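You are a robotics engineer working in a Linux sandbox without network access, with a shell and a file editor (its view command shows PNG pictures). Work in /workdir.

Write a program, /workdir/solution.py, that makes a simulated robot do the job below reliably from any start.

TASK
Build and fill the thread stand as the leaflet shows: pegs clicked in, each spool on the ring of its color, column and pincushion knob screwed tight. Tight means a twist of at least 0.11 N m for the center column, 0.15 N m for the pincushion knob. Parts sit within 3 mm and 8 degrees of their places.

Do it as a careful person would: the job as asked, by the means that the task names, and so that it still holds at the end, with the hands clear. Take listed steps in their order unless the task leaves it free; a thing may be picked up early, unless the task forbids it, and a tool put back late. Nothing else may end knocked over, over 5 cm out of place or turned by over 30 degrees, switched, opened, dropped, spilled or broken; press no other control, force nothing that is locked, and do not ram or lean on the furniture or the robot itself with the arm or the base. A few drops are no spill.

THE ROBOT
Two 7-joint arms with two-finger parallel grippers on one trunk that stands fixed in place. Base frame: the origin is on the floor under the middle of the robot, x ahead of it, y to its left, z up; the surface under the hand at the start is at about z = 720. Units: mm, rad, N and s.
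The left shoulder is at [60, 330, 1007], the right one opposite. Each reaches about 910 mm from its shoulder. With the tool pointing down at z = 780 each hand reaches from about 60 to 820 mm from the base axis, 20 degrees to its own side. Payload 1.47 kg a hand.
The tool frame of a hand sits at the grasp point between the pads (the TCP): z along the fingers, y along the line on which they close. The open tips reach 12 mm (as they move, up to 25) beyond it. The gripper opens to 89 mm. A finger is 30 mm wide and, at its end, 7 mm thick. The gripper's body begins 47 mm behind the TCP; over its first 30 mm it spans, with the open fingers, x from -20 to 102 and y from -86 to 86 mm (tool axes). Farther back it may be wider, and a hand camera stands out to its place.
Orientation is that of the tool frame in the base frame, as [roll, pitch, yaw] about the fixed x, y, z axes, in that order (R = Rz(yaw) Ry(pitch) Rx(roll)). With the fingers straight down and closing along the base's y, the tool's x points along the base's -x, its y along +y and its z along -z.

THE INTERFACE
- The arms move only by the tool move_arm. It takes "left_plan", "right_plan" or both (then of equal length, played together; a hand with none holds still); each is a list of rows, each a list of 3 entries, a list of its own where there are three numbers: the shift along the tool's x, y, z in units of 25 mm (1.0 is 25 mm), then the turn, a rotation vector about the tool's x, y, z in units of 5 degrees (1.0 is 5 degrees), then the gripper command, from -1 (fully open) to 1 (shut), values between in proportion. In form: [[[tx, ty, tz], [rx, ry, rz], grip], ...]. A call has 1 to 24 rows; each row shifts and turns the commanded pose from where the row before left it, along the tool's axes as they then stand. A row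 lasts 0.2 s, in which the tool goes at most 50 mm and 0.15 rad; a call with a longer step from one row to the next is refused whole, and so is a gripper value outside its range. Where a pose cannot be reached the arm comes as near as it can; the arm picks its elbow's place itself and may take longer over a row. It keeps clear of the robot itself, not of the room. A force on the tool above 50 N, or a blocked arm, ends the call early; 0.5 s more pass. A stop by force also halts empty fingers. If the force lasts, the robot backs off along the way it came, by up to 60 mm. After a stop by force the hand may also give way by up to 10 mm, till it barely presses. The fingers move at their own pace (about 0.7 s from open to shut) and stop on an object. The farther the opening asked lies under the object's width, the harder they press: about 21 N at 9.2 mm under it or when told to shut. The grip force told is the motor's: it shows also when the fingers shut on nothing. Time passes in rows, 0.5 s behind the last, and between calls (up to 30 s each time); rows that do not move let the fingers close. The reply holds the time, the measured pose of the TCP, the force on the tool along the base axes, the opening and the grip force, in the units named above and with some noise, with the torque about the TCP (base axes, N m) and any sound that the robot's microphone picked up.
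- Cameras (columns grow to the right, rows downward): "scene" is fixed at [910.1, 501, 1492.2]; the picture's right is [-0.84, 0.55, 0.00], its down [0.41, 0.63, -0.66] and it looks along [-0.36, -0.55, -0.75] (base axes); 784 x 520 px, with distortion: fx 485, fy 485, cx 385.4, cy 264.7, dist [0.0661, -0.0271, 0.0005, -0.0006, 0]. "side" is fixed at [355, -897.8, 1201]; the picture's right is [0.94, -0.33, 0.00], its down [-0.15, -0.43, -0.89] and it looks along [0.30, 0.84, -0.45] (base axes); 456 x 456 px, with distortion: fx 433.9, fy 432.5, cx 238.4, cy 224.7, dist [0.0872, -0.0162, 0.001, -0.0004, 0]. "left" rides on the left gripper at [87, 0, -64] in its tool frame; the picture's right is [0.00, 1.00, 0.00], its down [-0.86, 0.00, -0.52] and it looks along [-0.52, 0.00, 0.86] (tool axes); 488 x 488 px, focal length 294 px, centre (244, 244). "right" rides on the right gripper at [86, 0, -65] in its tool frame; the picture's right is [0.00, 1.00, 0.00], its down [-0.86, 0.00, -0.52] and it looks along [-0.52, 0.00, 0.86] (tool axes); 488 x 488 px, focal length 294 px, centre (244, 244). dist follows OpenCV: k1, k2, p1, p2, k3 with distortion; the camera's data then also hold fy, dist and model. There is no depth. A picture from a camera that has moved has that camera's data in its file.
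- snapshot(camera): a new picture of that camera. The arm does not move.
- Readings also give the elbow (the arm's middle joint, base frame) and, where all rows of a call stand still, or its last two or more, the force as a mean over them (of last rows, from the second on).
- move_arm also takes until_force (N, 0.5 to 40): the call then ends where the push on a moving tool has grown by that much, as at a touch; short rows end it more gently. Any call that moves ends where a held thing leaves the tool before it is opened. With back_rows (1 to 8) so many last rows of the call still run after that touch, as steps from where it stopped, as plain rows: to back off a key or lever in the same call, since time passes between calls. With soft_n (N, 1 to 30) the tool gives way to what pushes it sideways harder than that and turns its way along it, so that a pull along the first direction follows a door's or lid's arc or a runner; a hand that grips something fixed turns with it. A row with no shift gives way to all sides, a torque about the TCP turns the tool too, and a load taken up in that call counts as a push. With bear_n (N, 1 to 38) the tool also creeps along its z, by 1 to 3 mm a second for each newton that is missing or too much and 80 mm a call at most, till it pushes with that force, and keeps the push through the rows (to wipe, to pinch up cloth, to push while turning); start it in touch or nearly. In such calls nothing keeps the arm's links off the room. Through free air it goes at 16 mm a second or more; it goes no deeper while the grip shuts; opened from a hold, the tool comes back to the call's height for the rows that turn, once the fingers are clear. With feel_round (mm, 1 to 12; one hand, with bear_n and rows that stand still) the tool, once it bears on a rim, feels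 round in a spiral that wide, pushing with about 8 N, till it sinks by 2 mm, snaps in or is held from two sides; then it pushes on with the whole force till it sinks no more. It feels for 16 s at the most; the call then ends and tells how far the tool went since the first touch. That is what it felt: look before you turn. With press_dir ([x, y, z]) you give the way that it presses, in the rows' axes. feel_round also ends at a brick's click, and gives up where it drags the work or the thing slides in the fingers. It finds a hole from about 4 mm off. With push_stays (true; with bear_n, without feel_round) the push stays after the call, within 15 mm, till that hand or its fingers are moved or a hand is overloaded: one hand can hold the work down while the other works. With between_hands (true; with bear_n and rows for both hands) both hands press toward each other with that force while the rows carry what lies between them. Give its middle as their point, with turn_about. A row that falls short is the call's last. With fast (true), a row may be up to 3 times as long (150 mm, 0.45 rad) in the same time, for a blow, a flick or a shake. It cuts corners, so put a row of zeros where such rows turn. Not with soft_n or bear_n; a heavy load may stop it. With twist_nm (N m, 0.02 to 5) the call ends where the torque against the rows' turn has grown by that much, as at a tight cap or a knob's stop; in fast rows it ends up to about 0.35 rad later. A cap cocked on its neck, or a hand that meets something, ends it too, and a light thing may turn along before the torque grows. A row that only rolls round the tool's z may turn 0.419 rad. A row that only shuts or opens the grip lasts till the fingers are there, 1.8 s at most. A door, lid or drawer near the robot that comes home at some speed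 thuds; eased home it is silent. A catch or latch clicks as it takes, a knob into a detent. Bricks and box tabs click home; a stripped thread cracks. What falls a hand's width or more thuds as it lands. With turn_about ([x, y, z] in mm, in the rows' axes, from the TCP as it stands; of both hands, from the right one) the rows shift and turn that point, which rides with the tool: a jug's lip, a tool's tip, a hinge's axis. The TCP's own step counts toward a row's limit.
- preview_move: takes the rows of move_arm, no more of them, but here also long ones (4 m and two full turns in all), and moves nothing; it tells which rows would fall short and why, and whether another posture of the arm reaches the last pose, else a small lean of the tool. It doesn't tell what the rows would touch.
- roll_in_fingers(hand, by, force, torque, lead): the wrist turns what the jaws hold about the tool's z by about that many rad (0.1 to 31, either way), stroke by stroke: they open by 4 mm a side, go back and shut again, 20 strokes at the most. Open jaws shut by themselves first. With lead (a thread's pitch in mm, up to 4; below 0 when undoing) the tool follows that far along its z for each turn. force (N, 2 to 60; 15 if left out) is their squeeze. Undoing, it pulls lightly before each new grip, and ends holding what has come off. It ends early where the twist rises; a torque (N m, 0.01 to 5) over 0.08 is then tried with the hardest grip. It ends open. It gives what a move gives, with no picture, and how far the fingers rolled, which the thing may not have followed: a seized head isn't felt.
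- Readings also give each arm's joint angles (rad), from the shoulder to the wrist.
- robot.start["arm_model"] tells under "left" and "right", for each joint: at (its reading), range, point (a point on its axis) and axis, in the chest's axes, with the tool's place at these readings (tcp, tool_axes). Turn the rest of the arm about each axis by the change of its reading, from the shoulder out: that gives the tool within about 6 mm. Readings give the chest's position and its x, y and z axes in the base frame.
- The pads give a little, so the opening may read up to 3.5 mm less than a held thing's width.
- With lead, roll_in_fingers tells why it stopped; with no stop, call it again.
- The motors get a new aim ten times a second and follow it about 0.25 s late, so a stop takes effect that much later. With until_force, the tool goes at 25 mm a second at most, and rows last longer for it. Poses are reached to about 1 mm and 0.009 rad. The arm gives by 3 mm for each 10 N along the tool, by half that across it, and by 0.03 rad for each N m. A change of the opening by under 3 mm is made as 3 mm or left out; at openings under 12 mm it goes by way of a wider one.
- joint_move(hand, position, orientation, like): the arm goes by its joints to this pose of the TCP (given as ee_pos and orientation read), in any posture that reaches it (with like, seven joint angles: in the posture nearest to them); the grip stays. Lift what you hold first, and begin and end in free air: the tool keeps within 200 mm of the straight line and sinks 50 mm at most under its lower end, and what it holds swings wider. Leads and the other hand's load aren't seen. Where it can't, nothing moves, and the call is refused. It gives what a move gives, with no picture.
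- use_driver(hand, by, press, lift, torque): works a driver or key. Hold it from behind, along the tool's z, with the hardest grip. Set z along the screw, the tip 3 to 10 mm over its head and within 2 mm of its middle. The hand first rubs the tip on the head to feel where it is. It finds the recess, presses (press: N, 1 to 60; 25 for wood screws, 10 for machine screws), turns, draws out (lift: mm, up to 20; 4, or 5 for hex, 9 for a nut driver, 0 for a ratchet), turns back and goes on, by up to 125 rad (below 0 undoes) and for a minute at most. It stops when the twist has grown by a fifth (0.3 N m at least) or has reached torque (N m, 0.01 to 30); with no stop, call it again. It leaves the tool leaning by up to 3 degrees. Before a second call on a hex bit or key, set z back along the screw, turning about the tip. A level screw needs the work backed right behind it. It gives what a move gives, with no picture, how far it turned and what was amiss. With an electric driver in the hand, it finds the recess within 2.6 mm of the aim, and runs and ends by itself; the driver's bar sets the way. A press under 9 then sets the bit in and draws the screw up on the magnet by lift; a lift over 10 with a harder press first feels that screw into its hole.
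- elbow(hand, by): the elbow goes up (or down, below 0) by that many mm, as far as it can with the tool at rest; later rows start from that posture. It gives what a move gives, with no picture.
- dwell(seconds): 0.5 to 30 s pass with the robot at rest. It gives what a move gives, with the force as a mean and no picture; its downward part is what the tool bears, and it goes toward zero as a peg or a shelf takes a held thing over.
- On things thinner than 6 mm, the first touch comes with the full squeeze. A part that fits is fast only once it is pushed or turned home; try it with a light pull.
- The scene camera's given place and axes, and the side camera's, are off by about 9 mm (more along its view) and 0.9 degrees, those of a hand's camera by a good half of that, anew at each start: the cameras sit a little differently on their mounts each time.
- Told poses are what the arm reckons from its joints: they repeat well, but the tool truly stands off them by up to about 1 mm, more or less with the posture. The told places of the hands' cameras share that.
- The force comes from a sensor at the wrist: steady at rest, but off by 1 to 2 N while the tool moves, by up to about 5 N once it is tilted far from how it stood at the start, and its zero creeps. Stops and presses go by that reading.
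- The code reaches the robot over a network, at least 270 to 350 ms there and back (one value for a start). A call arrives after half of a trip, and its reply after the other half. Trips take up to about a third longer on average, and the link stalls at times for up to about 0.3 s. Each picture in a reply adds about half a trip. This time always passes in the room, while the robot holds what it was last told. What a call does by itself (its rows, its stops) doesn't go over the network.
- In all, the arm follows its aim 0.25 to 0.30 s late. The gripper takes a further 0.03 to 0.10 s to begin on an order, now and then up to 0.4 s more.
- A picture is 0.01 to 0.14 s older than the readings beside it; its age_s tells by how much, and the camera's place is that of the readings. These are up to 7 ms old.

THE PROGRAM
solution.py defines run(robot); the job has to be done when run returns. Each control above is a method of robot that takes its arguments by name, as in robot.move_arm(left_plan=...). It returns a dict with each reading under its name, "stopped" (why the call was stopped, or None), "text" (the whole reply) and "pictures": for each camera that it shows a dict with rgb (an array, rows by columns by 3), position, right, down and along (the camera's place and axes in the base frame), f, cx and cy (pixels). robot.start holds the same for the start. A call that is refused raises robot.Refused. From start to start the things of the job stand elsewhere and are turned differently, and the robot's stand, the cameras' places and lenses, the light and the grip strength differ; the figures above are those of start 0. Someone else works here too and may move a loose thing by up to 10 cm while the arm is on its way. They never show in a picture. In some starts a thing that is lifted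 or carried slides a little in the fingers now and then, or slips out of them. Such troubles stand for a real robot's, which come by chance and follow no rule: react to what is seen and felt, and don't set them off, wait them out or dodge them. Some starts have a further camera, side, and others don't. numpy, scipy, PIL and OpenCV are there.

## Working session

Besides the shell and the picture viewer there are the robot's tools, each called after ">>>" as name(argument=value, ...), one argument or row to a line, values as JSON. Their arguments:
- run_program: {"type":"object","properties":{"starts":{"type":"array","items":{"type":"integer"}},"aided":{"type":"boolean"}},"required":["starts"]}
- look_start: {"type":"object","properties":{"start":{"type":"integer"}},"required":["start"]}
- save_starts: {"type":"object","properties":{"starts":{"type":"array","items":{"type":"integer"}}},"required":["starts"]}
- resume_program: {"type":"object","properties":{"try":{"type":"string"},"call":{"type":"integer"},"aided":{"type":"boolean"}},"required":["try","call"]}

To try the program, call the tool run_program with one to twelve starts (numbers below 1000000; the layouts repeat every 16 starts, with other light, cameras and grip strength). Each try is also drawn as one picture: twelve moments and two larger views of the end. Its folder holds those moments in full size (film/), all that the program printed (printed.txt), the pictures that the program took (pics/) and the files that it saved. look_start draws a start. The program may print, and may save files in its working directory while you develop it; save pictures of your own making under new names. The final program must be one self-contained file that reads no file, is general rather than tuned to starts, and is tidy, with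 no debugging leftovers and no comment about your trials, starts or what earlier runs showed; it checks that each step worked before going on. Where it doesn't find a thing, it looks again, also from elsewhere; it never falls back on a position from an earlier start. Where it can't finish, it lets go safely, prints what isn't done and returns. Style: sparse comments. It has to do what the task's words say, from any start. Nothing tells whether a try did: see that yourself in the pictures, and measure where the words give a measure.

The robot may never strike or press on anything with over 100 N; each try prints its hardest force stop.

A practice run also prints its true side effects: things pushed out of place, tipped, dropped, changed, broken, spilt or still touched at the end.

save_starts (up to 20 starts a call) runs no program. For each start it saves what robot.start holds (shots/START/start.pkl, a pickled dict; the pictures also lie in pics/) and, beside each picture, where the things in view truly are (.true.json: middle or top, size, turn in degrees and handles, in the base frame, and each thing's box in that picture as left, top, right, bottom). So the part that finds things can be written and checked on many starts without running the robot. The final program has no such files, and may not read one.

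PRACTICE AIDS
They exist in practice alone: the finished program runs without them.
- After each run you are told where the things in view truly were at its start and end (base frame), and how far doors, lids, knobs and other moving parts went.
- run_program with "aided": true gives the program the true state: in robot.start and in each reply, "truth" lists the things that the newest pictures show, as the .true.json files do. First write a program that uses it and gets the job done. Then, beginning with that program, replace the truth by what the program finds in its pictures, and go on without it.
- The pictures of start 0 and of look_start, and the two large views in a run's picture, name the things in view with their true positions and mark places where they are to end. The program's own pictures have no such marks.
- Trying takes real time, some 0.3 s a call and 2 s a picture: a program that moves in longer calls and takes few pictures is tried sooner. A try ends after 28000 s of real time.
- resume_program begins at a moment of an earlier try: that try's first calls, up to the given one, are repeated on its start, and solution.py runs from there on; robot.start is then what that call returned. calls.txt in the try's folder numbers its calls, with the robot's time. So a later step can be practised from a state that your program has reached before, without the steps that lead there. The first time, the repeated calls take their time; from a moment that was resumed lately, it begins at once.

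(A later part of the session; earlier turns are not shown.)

View /workdir/tmp/scenes0.png

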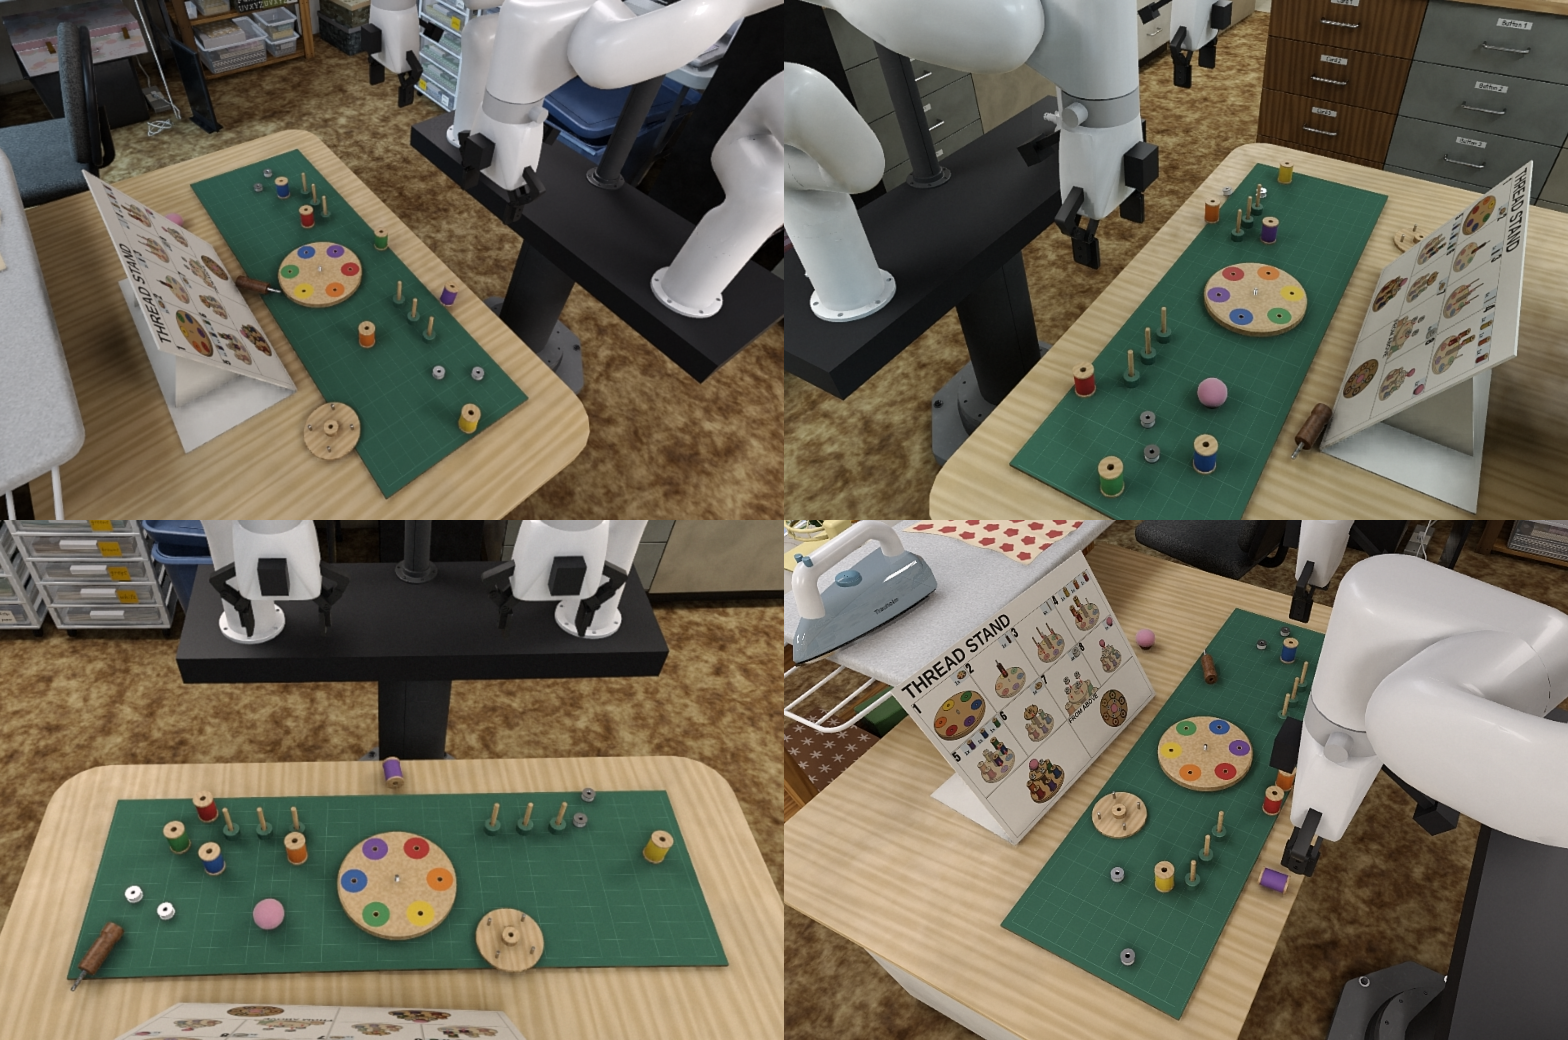

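View /workdir/tmp/scenes1.png

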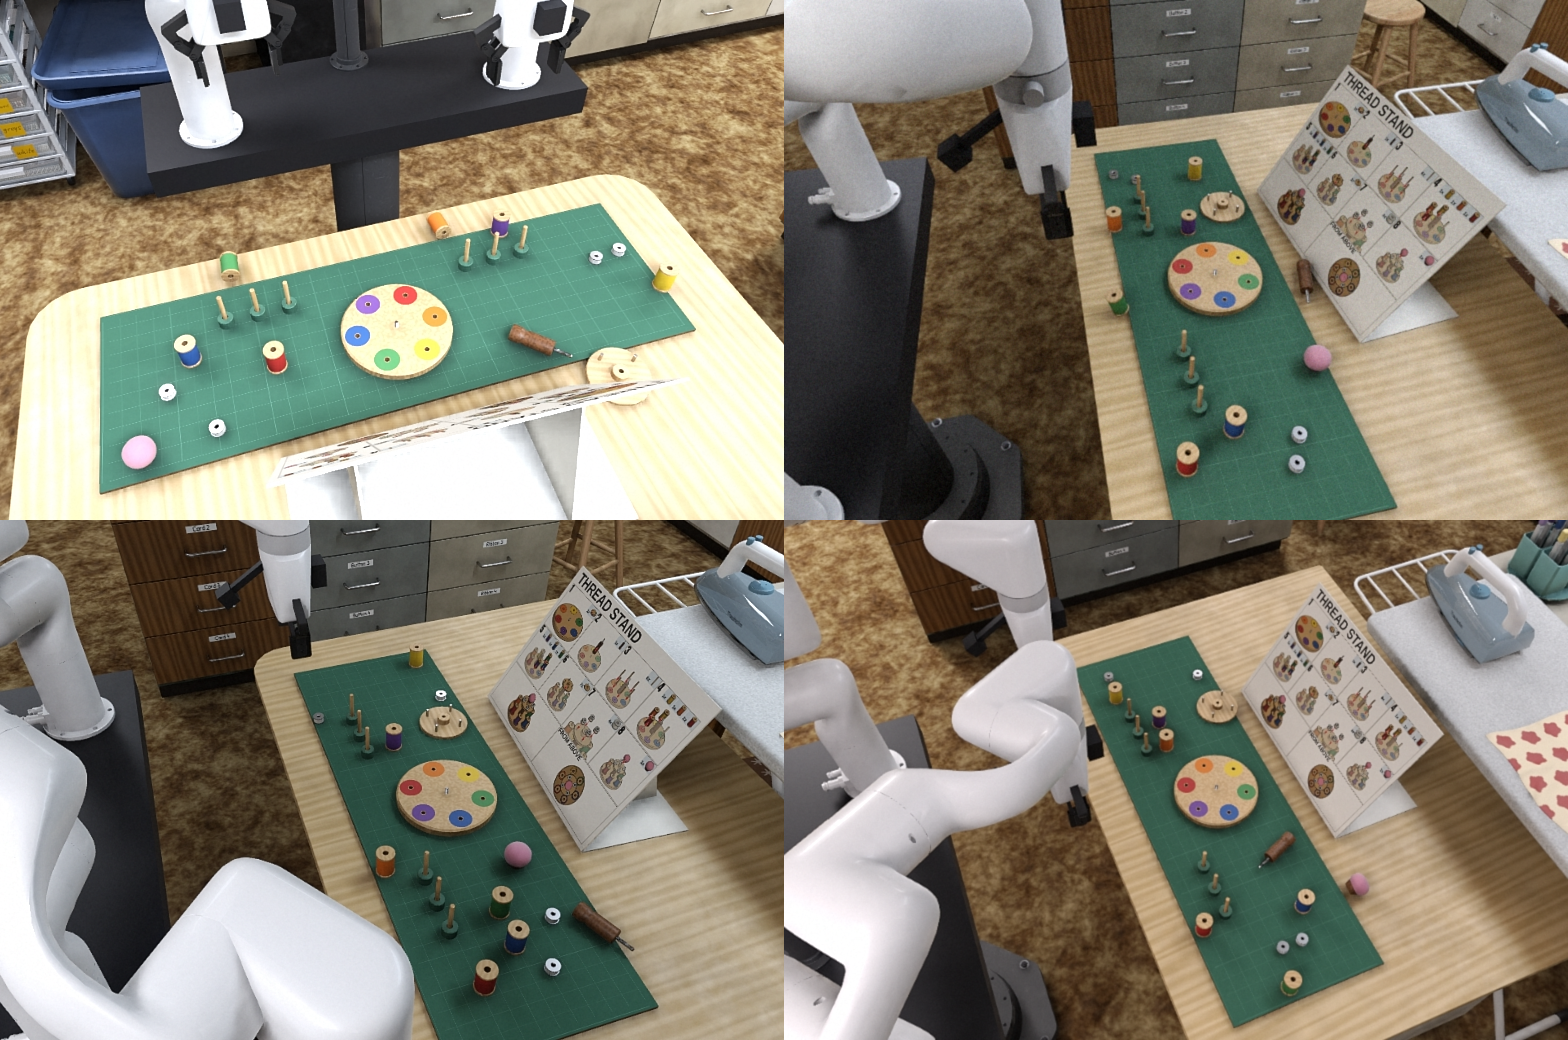

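View /workdir/tmp/scenes2.png

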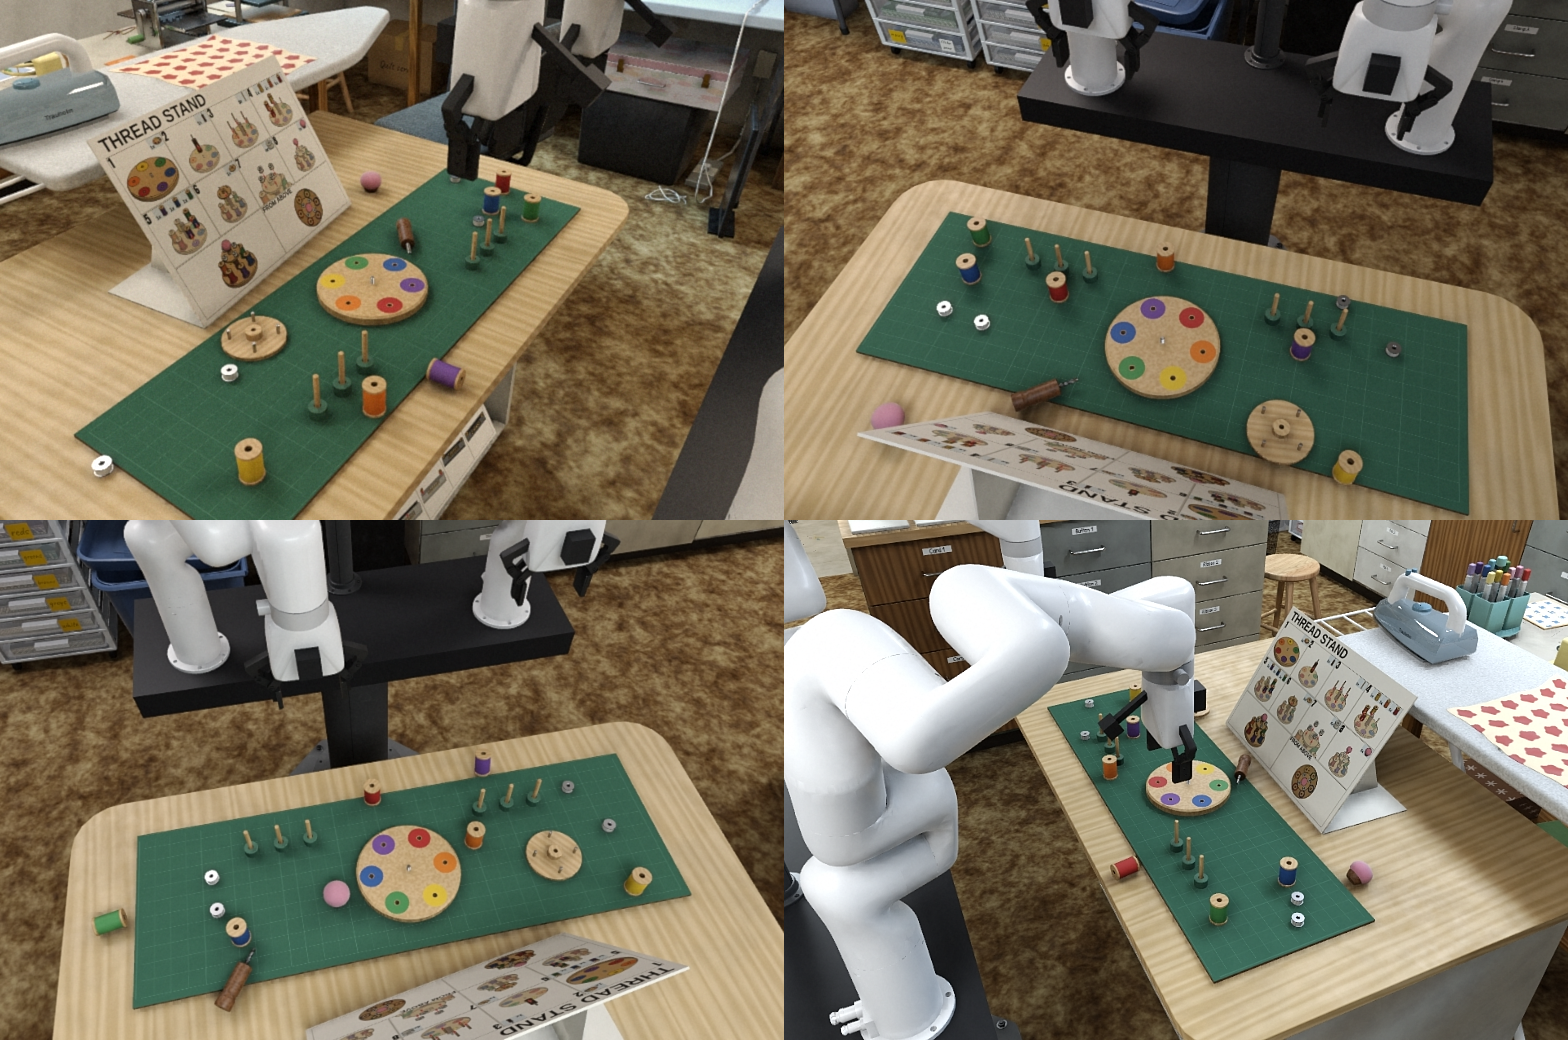

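View /workdir/tmp/scenes3.png

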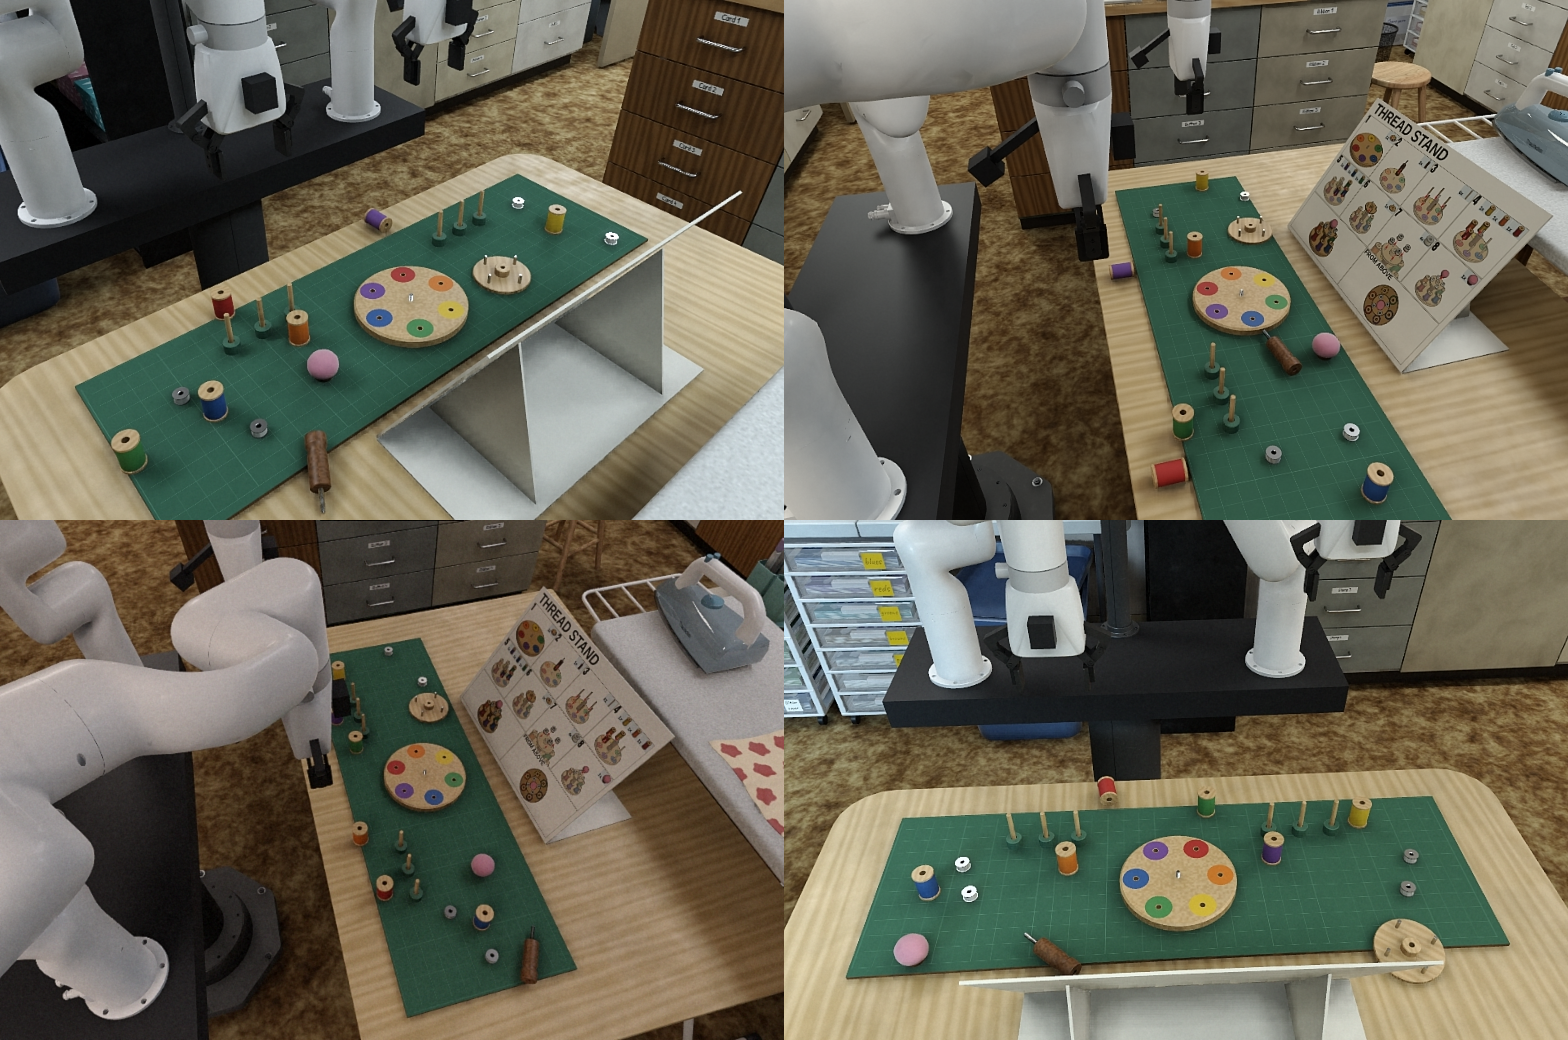

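```bash
cd /workdir; python3 -c "
import json,glob
for s in range(16):
    T={}
    for f in glob.glob(f'shots/{s}/pics/*.true.json'):
        for t in json.load(open(f))['things']:
            T[(t['name'],tuple(t['centre']))]=t
    print('---',s)
    for k in sorted(T):
        t=T[k]
        print('  ',t['name'],t['centre'],t['size'] if s==0 else '',t['yaw'],t['tilt'],t['foot_top_z'],{a:b for a,b in t.items() if a not in ('name','centre','size','yaw','tilt','foot_top_z','box')} or '')
"
```

```text
--- 0
   blue wooden spool [595.0, -395.0, 748.0] [30.0, 30.0, 44.0] -180.0 0 [726.0, 770.0] 
   bobbin tier [790.0, 191.0, 736.0] [92.0, 92.0, 23.0] 11.0 6 [719.0, 753.0] 
   center column [767.0, -146.0, 737.0] [26.0, 26.0, 94.0] -130.0 88 [721.0, 754.0] 
   green wooden spool [490.0, -120.0, 748.0] [30.0, 30.0, 44.0] 53.0 0 [726.0, 770.0] 
   orange wooden spool [651.0, 77.0, 748.0] [30.0, 30.0, 44.0] -70.0 0 [726.0, 770.0] 
   purple wooden spool [460.0, 82.0, 745.0] [30.0, 30.0, 44.0] 138.0 13 [719.0, 771.0] 
   red wooden spool [594.0, -271.0, 748.0] [30.0, 30.0, 44.0] 13.0 0 [726.0, 770.0] 
   spool peg [550.0, -315.0, 759.0] [7.0, 7.0, 66.0] 180.0 0 [726.0, 792.0] 
   spool peg [550.0, -265.0, 759.0] [7.0, 7.0, 66.0] 180.0 0 [726.0, 792.0] 
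   spool peg [550.0, 35.0, 759.0] [7.0, 7.0, 66.0] 180.0 0 [726.0, 792.0] 
   spool peg [550.0, 85.0, 759.0] [7.0, 7.0, 66.0] 180.0 0 [726.0, 792.0] 
   wound bobbin [524.0, 244.0, 732.0] [21.0, 21.0, 12.0] 175.0 0 [726.0, 738.0] 
   wound bobbin [581.0, 205.0, 732.0] [21.0, 21.0, 12.0] -89.0 0 [726.0, 738.0] 
   wound bobbin [594.0, -488.0, 732.0] [21.0, 21.0, 12.0] 107.0 0 [726.0, 738.0] 
   wound bobbin [638.0, -447.0, 732.0] [21.0, 21.0, 12.0] 51.0 0 [726.0, 738.0] 
   yellow wooden spool [598.0, 304.0, 748.0] [30.0, 30.0, 44.0] -108.0 0 [726.0, 770.0] 
--- 1
   blue wooden spool [703.0, -338.0, 748.0]  -71.0 0 [726.0, 770.0] 
   bobbin tier [859.0, 288.0, 731.0]  163.0 0 [720.0, 743.0] 
   center column [809.0, -233.0, 732.0]  168.0 91 [714.0, 750.0] 
   green wooden spool [614.0, -421.0, 748.0]  78.0 0 [726.0, 770.0] 
   orange wooden spool [480.0, 169.0, 748.0]  -145.0 0 [726.0, 770.0] 
   purple wooden spool [604.0, 159.0, 748.0]  51.0 0 [726.0, 770.0] 
   red wooden spool [498.0, -309.0, 748.0]  119.0 0 [726.0, 770.0] 
   spool peg [550.0, -215.0, 759.0]  180.0 0 [726.0, 792.0] 
   spool peg [550.0, -165.0, 759.0]  180.0 0 [726.0, 792.0] 
   spool peg [550.0, 135.0, 759.0]  180.0 0 [726.0, 792.0] 
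   spool peg [550.0, 185.0, 759.0]  180.0 0 [726.0, 792.0] 
   wound bobbin [468.0, 277.0, 729.0]  -44.0 19 [719.0, 739.0] 
   wound bobbin [535.0, 300.0, 732.0]  -144.0 0 [726.0, 738.0] 
   wound bobbin [606.0, -316.0, 732.0]  -87.0 0 [726.0, 738.0] 
   wound bobbin [637.0, -360.0, 732.0]  -102.0 0 [726.0, 738.0] 
   yellow wooden spool [559.0, 378.0, 748.0]  81.0 0 [726.0, 770.0] 
--- 2
   blue wooden spool [607.0, -334.0, 748.0]  -155.0 0 [726.0, 770.0] 
   bobbin tier [734.0, 87.0, 737.0]  -174.0 0 [726.0, 749.0] 
   center column [750.0, -470.0, 738.0]  -23.0 91 [724.0, 752.0] 
   green wooden spool [568.0, -391.0, 748.0]  -77.0 0 [726.0, 770.0] 
   orange wooden spool [592.0, -213.0, 748.0]  -27.0 0 [726.0, 770.0] 
   purple wooden spool [440.0, -65.0, 735.0]  -82.0 90 [714.0, 756.0] 
   red wooden spool [512.0, -357.0, 748.0]  62.0 0 [726.0, 770.0] 
   spool peg [550.0, -265.0, 759.0]  180.0 0 [726.0, 792.0] 
   spool peg [550.0, -215.0, 759.0]  180.0 0 [726.0, 792.0] 
   spool peg [550.0, 85.0, 759.0]  180.0 0 [726.0, 792.0] 
   spool peg [550.0, 135.0, 759.0]  180.0 0 [726.0, 792.0] 
   wound bobbin [490.0, 246.0, 732.0]  -161.0 0 [726.0, 738.0] 
   wound bobbin [539.0, 223.0, 732.0]  -91.0 0 [726.0, 738.0] 
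   wound bobbin [653.0, -441.0, 732.0]  158.0 0 [726.0, 738.0] 
   wound bobbin [681.0, -391.0, 732.0]  61.0 0 [726.0, 738.0] 
   yellow wooden spool [600.0, 321.0, 748.0]  -102.0 0 [726.0, 770.0] 
--- 3
   blue wooden spool [604.0, -388.0, 748.0]  10.0 0 [726.0, 770.0] 
   bobbin tier [715.0, 125.0, 737.0]  -90.0 0 [726.0, 749.0] 
   center column [740.0, -282.0, 738.0]  -56.0 91 [724.0, 752.0] 
   green wooden spool [520.0, -399.0, 748.0]  10.0 0 [726.0, 770.0] 
   orange wooden spool [492.0, -65.0, 748.0]  -31.0 0 [726.0, 770.0] 
   purple wooden spool [439.0, 125.0, 735.0]  94.0 90 [718.0, 753.0] 
   red wooden spool [493.0, -7.0, 748.0]  -165.0 0 [726.0, 770.0] 
   spool peg [550.0, -265.0, 759.0]  180.0 0 [726.0, 792.0] 
   spool peg [550.0, -215.0, 759.0]  180.0 0 [726.0, 792.0] 
   spool peg [550.0, 85.0, 759.0]  180.0 0 [726.0, 792.0] 
   spool peg [550.0, 135.0, 759.0]  180.0 0 [726.0, 792.0] 
   wound bobbin [579.0, 334.0, 732.0]  67.0 0 [726.0, 738.0] 
   wound bobbin [639.0, -465.0, 732.0]  167.0 0 [726.0, 738.0] 
   wound bobbin [659.0, 227.0, 732.0]  -119.0 0 [726.0, 738.0] 
   wound bobbin [668.0, -400.0, 732.0]  -47.0 0 [726.0, 738.0] 
   yellow wooden spool [588.0, 205.0, 748.0]  37.0 0 [726.0, 770.0] 
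--- 4
   blue wooden spool [602.0, -424.0, 748.0]  -25.0 0 [726.0, 770.0] 
   bobbin tier [814.0, 170.0, 735.0]  -109.0 4 [719.0, 750.0] 
   center column [737.0, 83.0, 738.0]  45.0 91 [724.0, 752.0] 
   green wooden spool [439.0, -346.0, 735.0]  -93.0 90 [714.0, 756.0] 
   orange wooden spool [451.0, 22.0, 735.0]  -86.0 90 [719.0, 751.0] 
   purple wooden spool [492.0, 121.0, 748.0]  -56.0 0 [726.0, 770.0] 
   red wooden spool [651.0, -303.0, 748.0]  -115.0 0 [726.0, 770.0] 
   spool peg [550.0, -315.0, 759.0]  180.0 0 [726.0, 792.0] 
   spool peg [550.0, -265.0, 759.0]  180.0 0 [726.0, 792.0] 
   spool peg [550.0, 35.0, 759.0]  180.0 0 [726.0, 792.0] 
   spool peg [550.0, 85.0, 759.0]  180.0 0 [726.0, 792.0] 
   wound bobbin [596.0, 293.0, 732.0]  82.0 0 [726.0, 738.0] 
   wound bobbin [601.0, 248.0, 732.0]  -96.0 0 [726.0, 738.0] 
   wound bobbin [652.0, -461.0, 732.0]  94.0 0 [726.0, 738.0] 
   wound bobbin [730.0, -399.0, 732.0]  149.0 0 [726.0, 738.0] 
   yellow wooden spool [682.0, 322.0, 748.0]  121.0 0 [726.0, 770.0] 
--- 5
   blue wooden spool [642.0, -306.0, 748.0]  -98.0 0 [726.0, 770.0] 
   bobbin tier [765.0, 175.0, 737.0]  -90.0 0 [726.0, 749.0] 
   center column [853.0, -62.0, 732.0]  157.0 91 [716.0, 748.0] 
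   green wooden spool [511.0, -46.0, 745.0]  109.0 13 [719.0, 770.0] 
   orange wooden spool [537.0, 163.0, 748.0]  93.0 0 [726.0, 770.0] 
   purple wooden spool [679.0, 123.0, 748.0]  144.0 0 [726.0, 770.0] 
   red wooden spool [562.0, -345.0, 748.0]  80.0 0 [726.0, 770.0] 
   spool peg [600.0, -215.0, 759.0]  180.0 0 [726.0, 792.0] 
   spool peg [600.0, -165.0, 759.0]  180.0 0 [726.0, 792.0] 
   spool peg [600.0, 135.0, 759.0]  180.0 0 [726.0, 792.0] 
   spool peg [600.0, 185.0, 759.0]  180.0 0 [726.0, 792.0] 
   wound bobbin [560.0, 328.0, 732.0]  147.0 0 [726.0, 738.0] 
   wound bobbin [605.0, 301.0, 732.0]  119.0 0 [726.0, 738.0] 
   wound bobbin [711.0, -376.0, 732.0]  -23.0 0 [726.0, 738.0] 
   wound bobbin [731.0, -336.0, 732.0]  103.0 0 [726.0, 738.0] 
   yellow wooden spool [735.0, 290.0, 748.0]  -132.0 0 [726.0, 770.0] 
--- 6
   blue wooden spool [630.0, -365.0, 748.0]  -90.0 0 [726.0, 770.0] 
   bobbin tier [715.0, 125.0, 737.0]  -90.0 0 [726.0, 749.0] 
   center column [761.0, -385.0, 738.0]  -64.0 91 [724.0, 752.0] 
   green wooden spool [634.0, -305.0, 748.0]  -69.0 0 [726.0, 770.0] 
   orange wooden spool [497.0, -180.0, 748.0]  121.0 0 [726.0, 770.0] 
   purple wooden spool [603.0, 93.0, 748.0]  -45.0 0 [726.0, 770.0] 
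   red wooden spool [563.0, -409.0, 748.0]  -84.0 0 [726.0, 770.0] 
   spool peg [550.0, -265.0, 759.0]  180.0 0 [726.0, 792.0] 
   spool peg [550.0, -215.0, 759.0]  180.0 0 [726.0, 792.0] 
   spool peg [550.0, 85.0, 759.0]  180.0 0 [726.0, 792.0] 
   spool peg [550.0, 135.0, 759.0]  180.0 0 [726.0, 792.0] 
   wound bobbin [489.0, 208.0, 732.0]  -162.0 0 [726.0, 738.0] 
   wound bobbin [663.0, -414.0, 732.0]  25.0 0 [726.0, 738.0] 
   wound bobbin [703.0, -339.0, 732.0]  -153.0 0 [726.0, 738.0] 
   wound bobbin [740.0, 202.0, 732.0]  -161.0 0 [726.0, 738.0] 
   yellow wooden spool [732.0, 326.0, 748.0]  -72.0 0 [726.0, 770.0] 
--- 7
   blue wooden spool [740.0, -256.0, 748.0]  -61.0 0 [726.0, 770.0] 
   bobbin tier [792.0, 240.0, 737.0]  93.0 0 [726.0, 749.0] 
   center column [741.0, -140.0, 738.0]  -157.0 91 [724.0, 752.0] 
   green wooden spool [646.0, -380.0, 748.0]  -162.0 0 [726.0, 770.0] 
   orange wooden spool [645.0, 183.0, 748.0]  168.0 0 [726.0, 770.0] 
   purple wooden spool [654.0, 247.0, 748.0]  -54.0 0 [726.0, 770.0] 
   red wooden spool [550.0, -228.0, 748.0]  -4.0 0 [726.0, 770.0] 
   spool peg [600.0, -165.0, 759.0]  180.0 0 [726.0, 792.0] 
   spool peg [600.0, -115.0, 759.0]  180.0 0 [726.0, 792.0] 
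   spool peg [600.0, 185.0, 759.0]  180.0 0 [726.0, 792.0] 
   spool peg [600.0, 235.0, 759.0]  180.0 0 [726.0, 792.0] 
   wound bobbin [596.0, 414.0, 732.0]  98.0 0 [726.0, 738.0] 
   wound bobbin [667.0, -314.0, 732.0]  158.0 0 [726.0, 738.0] 
   wound bobbin [706.0, -314.0, 732.0]  -19.0 0 [726.0, 738.0] 
   wound bobbin [789.0, 343.0, 732.0]  8.0 0 [726.0, 738.0] 
   yellow wooden spool [590.0, 348.0, 748.0]  -93.0 0 [726.0, 770.0] 
--- 8
   blue wooden spool [610.0, -245.0, 748.0]  -70.0 0 [726.0, 770.0] 
   bobbin tier [715.0, 275.0, 737.0]  -90.0 0 [726.0, 749.0] 
   center column [677.0, -60.0, 738.0]  129.0 91 [724.0, 752.0] 
   green wooden spool [539.0, -263.0, 748.0]  -49.0 0 [726.0, 770.0] 
   orange wooden spool [497.0, 288.0, 748.0]  42.0 0 [726.0, 770.0] 
   purple wooden spool [451.0, 189.0, 735.0]  -85.0 90 [719.0, 751.0] 
   red wooden spool [628.0, -327.0, 748.0]  -92.0 0 [726.0, 770.0] 
   spool peg [550.0, -115.0, 759.0]  180.0 0 [726.0, 792.0] 
   spool peg [550.0, -65.0, 759.0]  180.0 0 [726.0, 792.0] 
   spool peg [550.0, 235.0, 759.0]  180.0 0 [726.0, 792.0] 
   spool peg [550.0, 285.0, 759.0]  180.0 0 [726.0, 792.0] 
   wound bobbin [607.0, -192.0, 732.0]  122.0 0 [726.0, 738.0] 
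   wound bobbin [690.0, 348.0, 732.0]  16.0 0 [726.0, 738.0] 
   wound bobbin [703.0, 536.0, 726.0]  128.0 0 [720.0, 732.0] 
   wound bobbin [726.0, -315.0, 732.0]  -112.0 0 [726.0, 738.0] 
   yellow wooden spool [553.0, 449.0, 748.0]  -152.0 0 [726.0, 770.0] 
--- 9
   blue wooden spool [601.0, -351.0, 748.0]  2.0 0 [726.0, 770.0] 
   bobbin tier [731.0, 178.0, 737.0]  101.0 0 [726.0, 749.0] 
   center column [764.0, -153.0, 737.0]  -130.0 88 [721.0, 754.0] 
   green wooden spool [524.0, -370.0, 748.0]  139.0 0 [726.0, 770.0] 
   orange wooden spool [492.0, -54.0, 748.0]  -91.0 0 [726.0, 770.0] 
   purple wooden spool [597.0, 186.0, 748.0]  -84.0 0 [726.0, 770.0] 
   red wooden spool [597.0, -201.0, 748.0]  162.0 0 [726.0, 770.0] 
   spool peg [550.0, -215.0, 759.0]  180.0 0 [726.0, 792.0] 
   spool peg [550.0, -165.0, 759.0]  180.0 0 [726.0, 792.0] 
   spool peg [550.0, 135.0, 759.0]  180.0 0 [726.0, 792.0] 
   spool peg [550.0, 185.0, 759.0]  180.0 0 [726.0, 792.0] 
   wound bobbin [492.0, 237.0, 732.0]  40.0 0 [726.0, 738.0] 
   wound bobbin [558.0, 318.0, 732.0]  1.0 0 [726.0, 738.0] 
   wound bobbin [672.0, -361.0, 732.0]  -63.0 0 [726.0, 738.0] 
   wound bobbin [680.0, -294.0, 732.0]  171.0 0 [726.0, 738.0] 
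   yellow wooden spool [765.0, 268.0, 748.0]  -85.0 0 [726.0, 770.0] 
--- 10
   blue wooden spool [699.0, -294.0, 748.0]  -13.0 0 [726.0, 770.0] 
   bobbin tier [662.0, 232.0, 737.0]  -141.0 0 [726.0, 749.0] 
   center column [764.0, -301.0, 737.0]  -113.0 88 [721.0, 754.0] 
   green wooden spool [633.0, -490.0, 735.0]  9.0 90 [717.0, 752.0] 
   orange wooden spool [609.0, 108.0, 748.0]  47.0 0 [726.0, 770.0] 
   purple wooden spool [461.0, 167.0, 745.0]  121.0 13 [719.0, 771.0] 
   red wooden spool [487.0, -45.0, 748.0]  -179.0 0 [726.0, 770.0] 
   spool peg [550.0, -215.0, 759.0]  180.0 0 [726.0, 792.0] 
   spool peg [550.0, -165.0, 759.0]  180.0 0 [726.0, 792.0] 
   spool peg [550.0, 135.0, 759.0]  180.0 0 [726.0, 792.0] 
   spool peg [550.0, 185.0, 759.0]  180.0 0 [726.0, 792.0] 
   wound bobbin [537.0, 305.0, 732.0]  -41.0 0 [726.0, 738.0] 
   wound bobbin [588.0, -333.0, 732.0]  -15.0 0 [726.0, 738.0] 
   wound bobbin [628.0, 344.0, 732.0]  -172.0 0 [726.0, 738.0] 
   wound bobbin [648.0, -327.0, 732.0]  -99.0 0 [726.0, 738.0] 
   yellow wooden spool [743.0, 338.0, 748.0]  54.0 0 [726.0, 770.0] 
--- 11
   blue wooden spool [688.0, -321.0, 748.0]  97.0 0 [726.0, 770.0] 
   bobbin tier [791.0, 273.0, 736.0]  38.0 6 [718.0, 753.0] 
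   center column [767.0, -17.0, 737.0]  -39.0 88 [718.0, 756.0] 
   green wooden spool [541.0, -348.0, 748.0]  -138.0 0 [726.0, 770.0] 
   orange wooden spool [518.0, 96.0, 748.0]  -165.0 0 [726.0, 770.0] 
   purple wooden spool [620.0, 220.0, 748.0]  -117.0 0 [726.0, 770.0] 
   red wooden spool [442.0, -182.0, 735.0]  -83.0 90 [717.0, 752.0] 
   spool peg [550.0, -215.0, 759.0]  180.0 0 [726.0, 792.0] 
   spool peg [550.0, -165.0, 759.0]  180.0 0 [726.0, 792.0] 
   spool peg [550.0, 135.0, 759.0]  180.0 0 [726.0, 792.0] 
   spool peg [550.0, 185.0, 759.0]  180.0 0 [726.0, 792.0] 
   wound bobbin [517.0, 257.0, 732.0]  18.0 0 [726.0, 738.0] 
   wound bobbin [572.0, 387.0, 732.0]  125.0 0 [726.0, 738.0] 
   wound bobbin [654.0, -408.0, 732.0]  -153.0 0 [726.0, 738.0] 
   wound bobbin [679.0, -368.0, 732.0]  -78.0 0 [726.0, 738.0] 
   yellow wooden spool [681.0, 356.0, 748.0]  107.0 0 [726.0, 770.0] 
--- 12
   blue wooden spool [636.0, -337.0, 748.0]  167.0 0 [726.0, 770.0] 
   bobbin tier [681.0, 149.0, 737.0]  140.0 0 [726.0, 749.0] 
   center column [795.0, -291.0, 734.0]  68.0 98 [709.0, 759.0] 
   green wooden spool [641.0, -444.0, 748.0]  146.0 0 [726.0, 770.0] 
   orange wooden spool [594.0, -183.0, 748.0]  4.0 0 [726.0, 770.0] 
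   purple wooden spool [440.0, 90.0, 735.0]  -87.0 90 [714.0, 756.0] 
   red wooden spool [479.0, -238.0, 748.0]  131.0 0 [726.0, 770.0] 
   spool peg [550.0, -215.0, 759.0]  180.0 0 [726.0, 792.0] 
   spool peg [550.0, -165.0, 759.0]  180.0 0 [726.0, 792.0] 
   spool peg [550.0, 135.0, 759.0]  180.0 0 [726.0, 792.0] 
   spool peg [550.0, 185.0, 759.0]  180.0 0 [726.0, 792.0] 
   wound bobbin [558.0, 332.0, 732.0]  32.0 0 [726.0, 738.0] 
   wound bobbin [588.0, -359.0, 732.0]  148.0 0 [726.0, 738.0] 
   wound bobbin [696.0, -310.0, 732.0]  41.0 0 [726.0, 738.0] 
   wound bobbin [736.0, 367.0, 732.0]  -127.0 0 [726.0, 738.0] 
   yellow wooden spool [651.0, 319.0, 748.0]  16.0 0 [726.0, 770.0] 
--- 13
   blue wooden spool [697.0, -448.0, 748.0]  -41.0 0 [726.0, 770.0] 
   bobbin tier [730.0, 139.0, 737.0]  77.0 0 [726.0, 749.0] 
   center column [664.0, -200.0, 738.0]  101.0 91 [724.0, 752.0] 
   green wooden spool [482.0, -309.0, 748.0]  -93.0 0 [726.0, 770.0] 
   orange wooden spool [599.0, 92.0, 748.0]  170.0 0 [726.0, 770.0] 
   purple wooden spool [449.0, 61.0, 735.0]  -90.0 90 [717.0, 752.0] 
   red wooden spool [449.0, -372.0, 735.0]  91.0 90 [714.0, 756.0] 
   spool peg [550.0, -265.0, 759.0]  180.0 0 [726.0, 792.0] 
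   spool peg [550.0, -215.0, 759.0]  180.0 0 [726.0, 792.0] 
   spool peg [550.0, 85.0, 759.0]  180.0 0 [726.0, 792.0] 
   spool peg [550.0, 135.0, 759.0]  180.0 0 [726.0, 792.0] 
   wound bobbin [555.0, 249.0, 732.0]  43.0 0 [726.0, 738.0] 
   wound bobbin [591.0, -374.0, 732.0]  -178.0 0 [726.0, 738.0] 
   wound bobbin [708.0, -363.0, 732.0]  116.0 0 [726.0, 738.0] 
   wound bobbin [761.0, 270.0, 732.0]  -4.0 0 [726.0, 738.0] 
   yellow wooden spool [678.0, 337.0, 748.0]  -106.0 0 [726.0, 770.0] 
--- 14
   blue wooden spool [647.0, -391.0, 748.0]  -67.0 0 [726.0, 770.0] 
   bobbin tier [715.0, 125.0, 737.0]  -90.0 0 [726.0, 749.0] 
   center column [704.0, -464.0, 738.0]  60.0 91 [724.0, 752.0] 
   green wooden spool [524.0, 50.0, 748.0]  -159.0 0 [726.0, 770.0] 
   orange wooden spool [480.0, -175.0, 748.0]  22.0 0 [726.0, 770.0] 
   purple wooden spool [499.0, 143.0, 748.0]  -38.0 0 [726.0, 770.0] 
   red wooden spool [497.0, -295.0, 748.0]  137.0 0 [726.0, 770.0] 
   spool peg [550.0, -265.0, 759.0]  180.0 0 [726.0, 792.0] 
   spool peg [550.0, -215.0, 759.0]  180.0 0 [726.0, 792.0] 
   spool peg [550.0, 85.0, 759.0]  180.0 0 [726.0, 792.0] 
   spool peg [550.0, 135.0, 759.0]  180.0 0 [726.0, 792.0] 
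   wound bobbin [599.0, -362.0, 732.0]  9.0 0 [726.0, 738.0] 
   wound bobbin [641.0, -452.0, 732.0]  -15.0 0 [726.0, 738.0] 
   wound bobbin [675.0, 337.0, 732.0]  -153.0 0 [726.0, 738.0] 
   wound bobbin [726.0, 209.0, 732.0]  -40.0 0 [726.0, 738.0] 
   yellow wooden spool [534.0, 277.0, 748.0]  8.0 0 [726.0, 770.0] 
--- 15
   blue wooden spool [639.0, -277.0, 748.0]  46.0 0 [726.0, 770.0] 
   bobbin tier [780.0, 385.0, 737.0]  -123.0 7 [718.0, 756.0] 
   center column [761.0, -94.0, 737.0]  127.0 88 [721.0, 754.0] 
   green wooden spool [494.0, 141.0, 748.0]  -173.0 0 [726.0, 770.0] 
   orange wooden spool [605.0, -79.0, 748.0]  -4.0 0 [726.0, 770.0] 
   purple wooden spool [603.0, 231.0, 748.0]  -45.0 0 [726.0, 770.0] 
   red wooden spool [443.0, -22.0, 735.0]  -81.0 90 [717.0, 752.0] 
   spool peg [550.0, -115.0, 759.0]  180.0 0 [726.0, 792.0] 
   spool peg [550.0, -65.0, 759.0]  180.0 0 [726.0, 792.0] 
   spool peg [550.0, 235.0, 759.0]  180.0 0 [726.0, 792.0] 
   spool peg [550.0, 285.0, 759.0]  180.0 0 [726.0, 792.0] 
   wound bobbin [592.0, -237.0, 732.0]  92.0 0 [726.0, 738.0] 
   wound bobbin [616.0, 441.0, 732.0]  130.0 0 [726.0, 738.0] 
   wound bobbin [650.0, -217.0, 732.0]  149.0 0 [726.0, 738.0] 
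   wound bobbin [678.0, 416.0, 732.0]  -11.0 0 [726.0, 738.0] 
   yellow wooden spool [533.0, 383.0, 748.0]  -69.0 0 [726.0, 770.0] 
```

```bash
cd /workdir; mkdir -p dev; cat > dev/base0.py <<'EOF'
import time, pickle, os
import numpy as np
from scipy.spatial.transform import Rotation as Rot
from PIL import Image

def pose_of(r, hand):
    return np.array(r[hand + '_ee_pos'], float), Rot.from_euler('xyz', r[hand + '_orientation']).as_matrix()

def down(yaw=0.0, pitch=0.0):
    R0 = np.diag([-1.0, 1.0, -1.0])
    return Rot.from_euler('z', yaw).as_matrix() @ Rot.from_euler('y', -pitch).as_matrix() @ R0

class Bot:
    def __init__(s, robot):
        s.r = robot
        s.last = robot.start
        s.grip = {'left': -1.0, 'right': -1.0}
        s.n = 0
    def pose(s, h):
        return pose_of(s.last, h)
    def rows(s, p, R, pts, grip, step=45.0, turn=0.14):
        out = []
        for q, Q in pts:
            rv = Rot.from_matrix(R.T @ Q).as_rotvec()
            n = int(max(1, np.ceil(np.linalg.norm(q - p) / step), np.ceil(np.linalg.norm(rv) / turn)))
            d = (q - p) / n
            for i in range(n):
                out.append([list(map(float, R.T @ d / 25)), list(map(float, np.degrees(rv / n) / 5)), float(grip)])
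                R = R @ Rot.from_rotvec(rv / n).as_matrix()
            p = q
        return out
    def go(s, h, p, R=None, grip=None, step=45.0, **kw):
        p0, R0 = s.pose(h)
        if grip is not None: s.grip[h] = grip
        rows = s.rows(p0, R0, [(np.array(p, float), R0 if R is None else R)], s.grip[h], step)
        while rows:
            t = time.time()
            s.last = s.r.move_arm(**{h + '_plan': rows[:24]}, **kw)
            rows = rows[24:]
            print('go', h, np.round(p, 1), '->', s.last[h + '_ee_pos'], s.last[h + '_orientation'], s.last['stopped'], list(s.last.get('pictures', {})), 'clock', s.last['clock'], 'wall %.1f' % (time.time() - t))
            if s.last['stopped']: break
        return s.last
    def snap(s, cam, name):
        r = s.r.snapshot(camera=cam)
        pic = r['pictures'][cam]
        pickle.dump(dict(pic), open(name + '.pkl', 'wb'))
        Image.fromarray(pic['rgb']).save(name + '.png')
        return pic
EOF
cat dev/base0.py > solution.py; cat >> solution.py <<'EOF'

def run(robot):
    print(os.getcwd(), os.listdir('.'))
    b = Bot(robot)
    b.go('left', [400, 300, 1000], down())
    print(b.last['text'])
    print(b.last.keys())
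    for i, (y, z, x) in enumerate([(-60, 930, 720), (-150, 950, 800), (-60, 950, 800), (30, 950, 800), (-150, 870, 750), (-60, 870, 750), (30, 870, 750), (-110, 820, 720), (-10, 820, 720)]):
        b.go('right', [x, y, z], down(0, 0.45))
        b.snap('right', f'leaf{i}')
    print(b.last['text'])
EOF
```

```text
(no output)
```

```bash
cd /workdir; cat > dev/tri.py <<'EOF'
import pickle, numpy as np, cv2
def ray(p,u,v):
    K=np.array([[p['f'],0,p['cx']],[0,p.get('fy',p['f']),p['cy']],[0,0,1]])
    x,y=cv2.undistortPoints(np.array([[[u,v]]],float),K,np.array(p.get('dist',np.zeros(5)),float))[0,0]
    d=x*np.array(p['right'])+y*np.array(p['down'])+np.array(p['along'])
    return np.array(p['position']),d/np.linalg.norm(d)
def onz(p,u,v,z):
    o,d=ray(p,u,v); return o+d*(z-o[2])/d[2]
def tri(rs):
    A=sum(np.eye(3)-np.outer(d,d) for o,d in rs); b=sum((np.eye(3)-np.outer(d,d))@o for o,d in rs)
    return np.linalg.solve(A,b)
EOF
python3 -c "
import sys; sys.path.insert(0,'dev')
from tri import *
d=pickle.load(open('shots/0/start.pkl','rb'))['pictures']
print(onz(d['scene'],295,390,720), onz(d['scene'],187,452,720), onz(d['side'],408,284,720))
print(tri([ray(d['scene'],83,170),ray(d['side'],456,168)]), tri([ray(d['scene'],152,352),ray(d['side'],335,96)]))
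print(onz(d['right'],183,345,720), onz(d['left'],234,346,720))
"

```

```text
[823.12352527  84.45914728 720.        ] [1008.77024858   85.90814162  720.        ] [ 892.03128381 -347.62379429  720.        ]
[ 957.27796729 -346.91918242  955.00082623] [968.35596975  96.11063263 990.9094031 ]
[ 781.12023613 -328.49103014  720.        ] [789.85040795 100.62836122 720.        ]
```

```bash
cd /workdir; cat dev/base0.py > solution.py; cat >> solution.py <<'EOF'

def run(robot):
    print(os.getcwd(), os.listdir('.'))
    b = Bot(robot)
    b.go('left', [400, 350, 1000], down())
    print(b.last['text'])
    print(b.last.keys())
    R = down(0, 0.5)
    al = R @ np.array([-0.52, 0, 0.86])
    i = 0
    for z, ys, dist in [(880, [-125], 330), (930, [-230, -20], 190), (850, [-20, -230], 190), (795, [-230, -20], 190)]:
        for y in ys:
            P = np.array([815 + (z - 720) * 0.577, y, z])
            c = P - dist * al
            b.go('right', c - R @ np.array([87, 0, -64]), R)
            b.snap('right', f'leaf{i}')
            i += 1
    print(b.last['text'])
EOF
```

```text
(no output)
```

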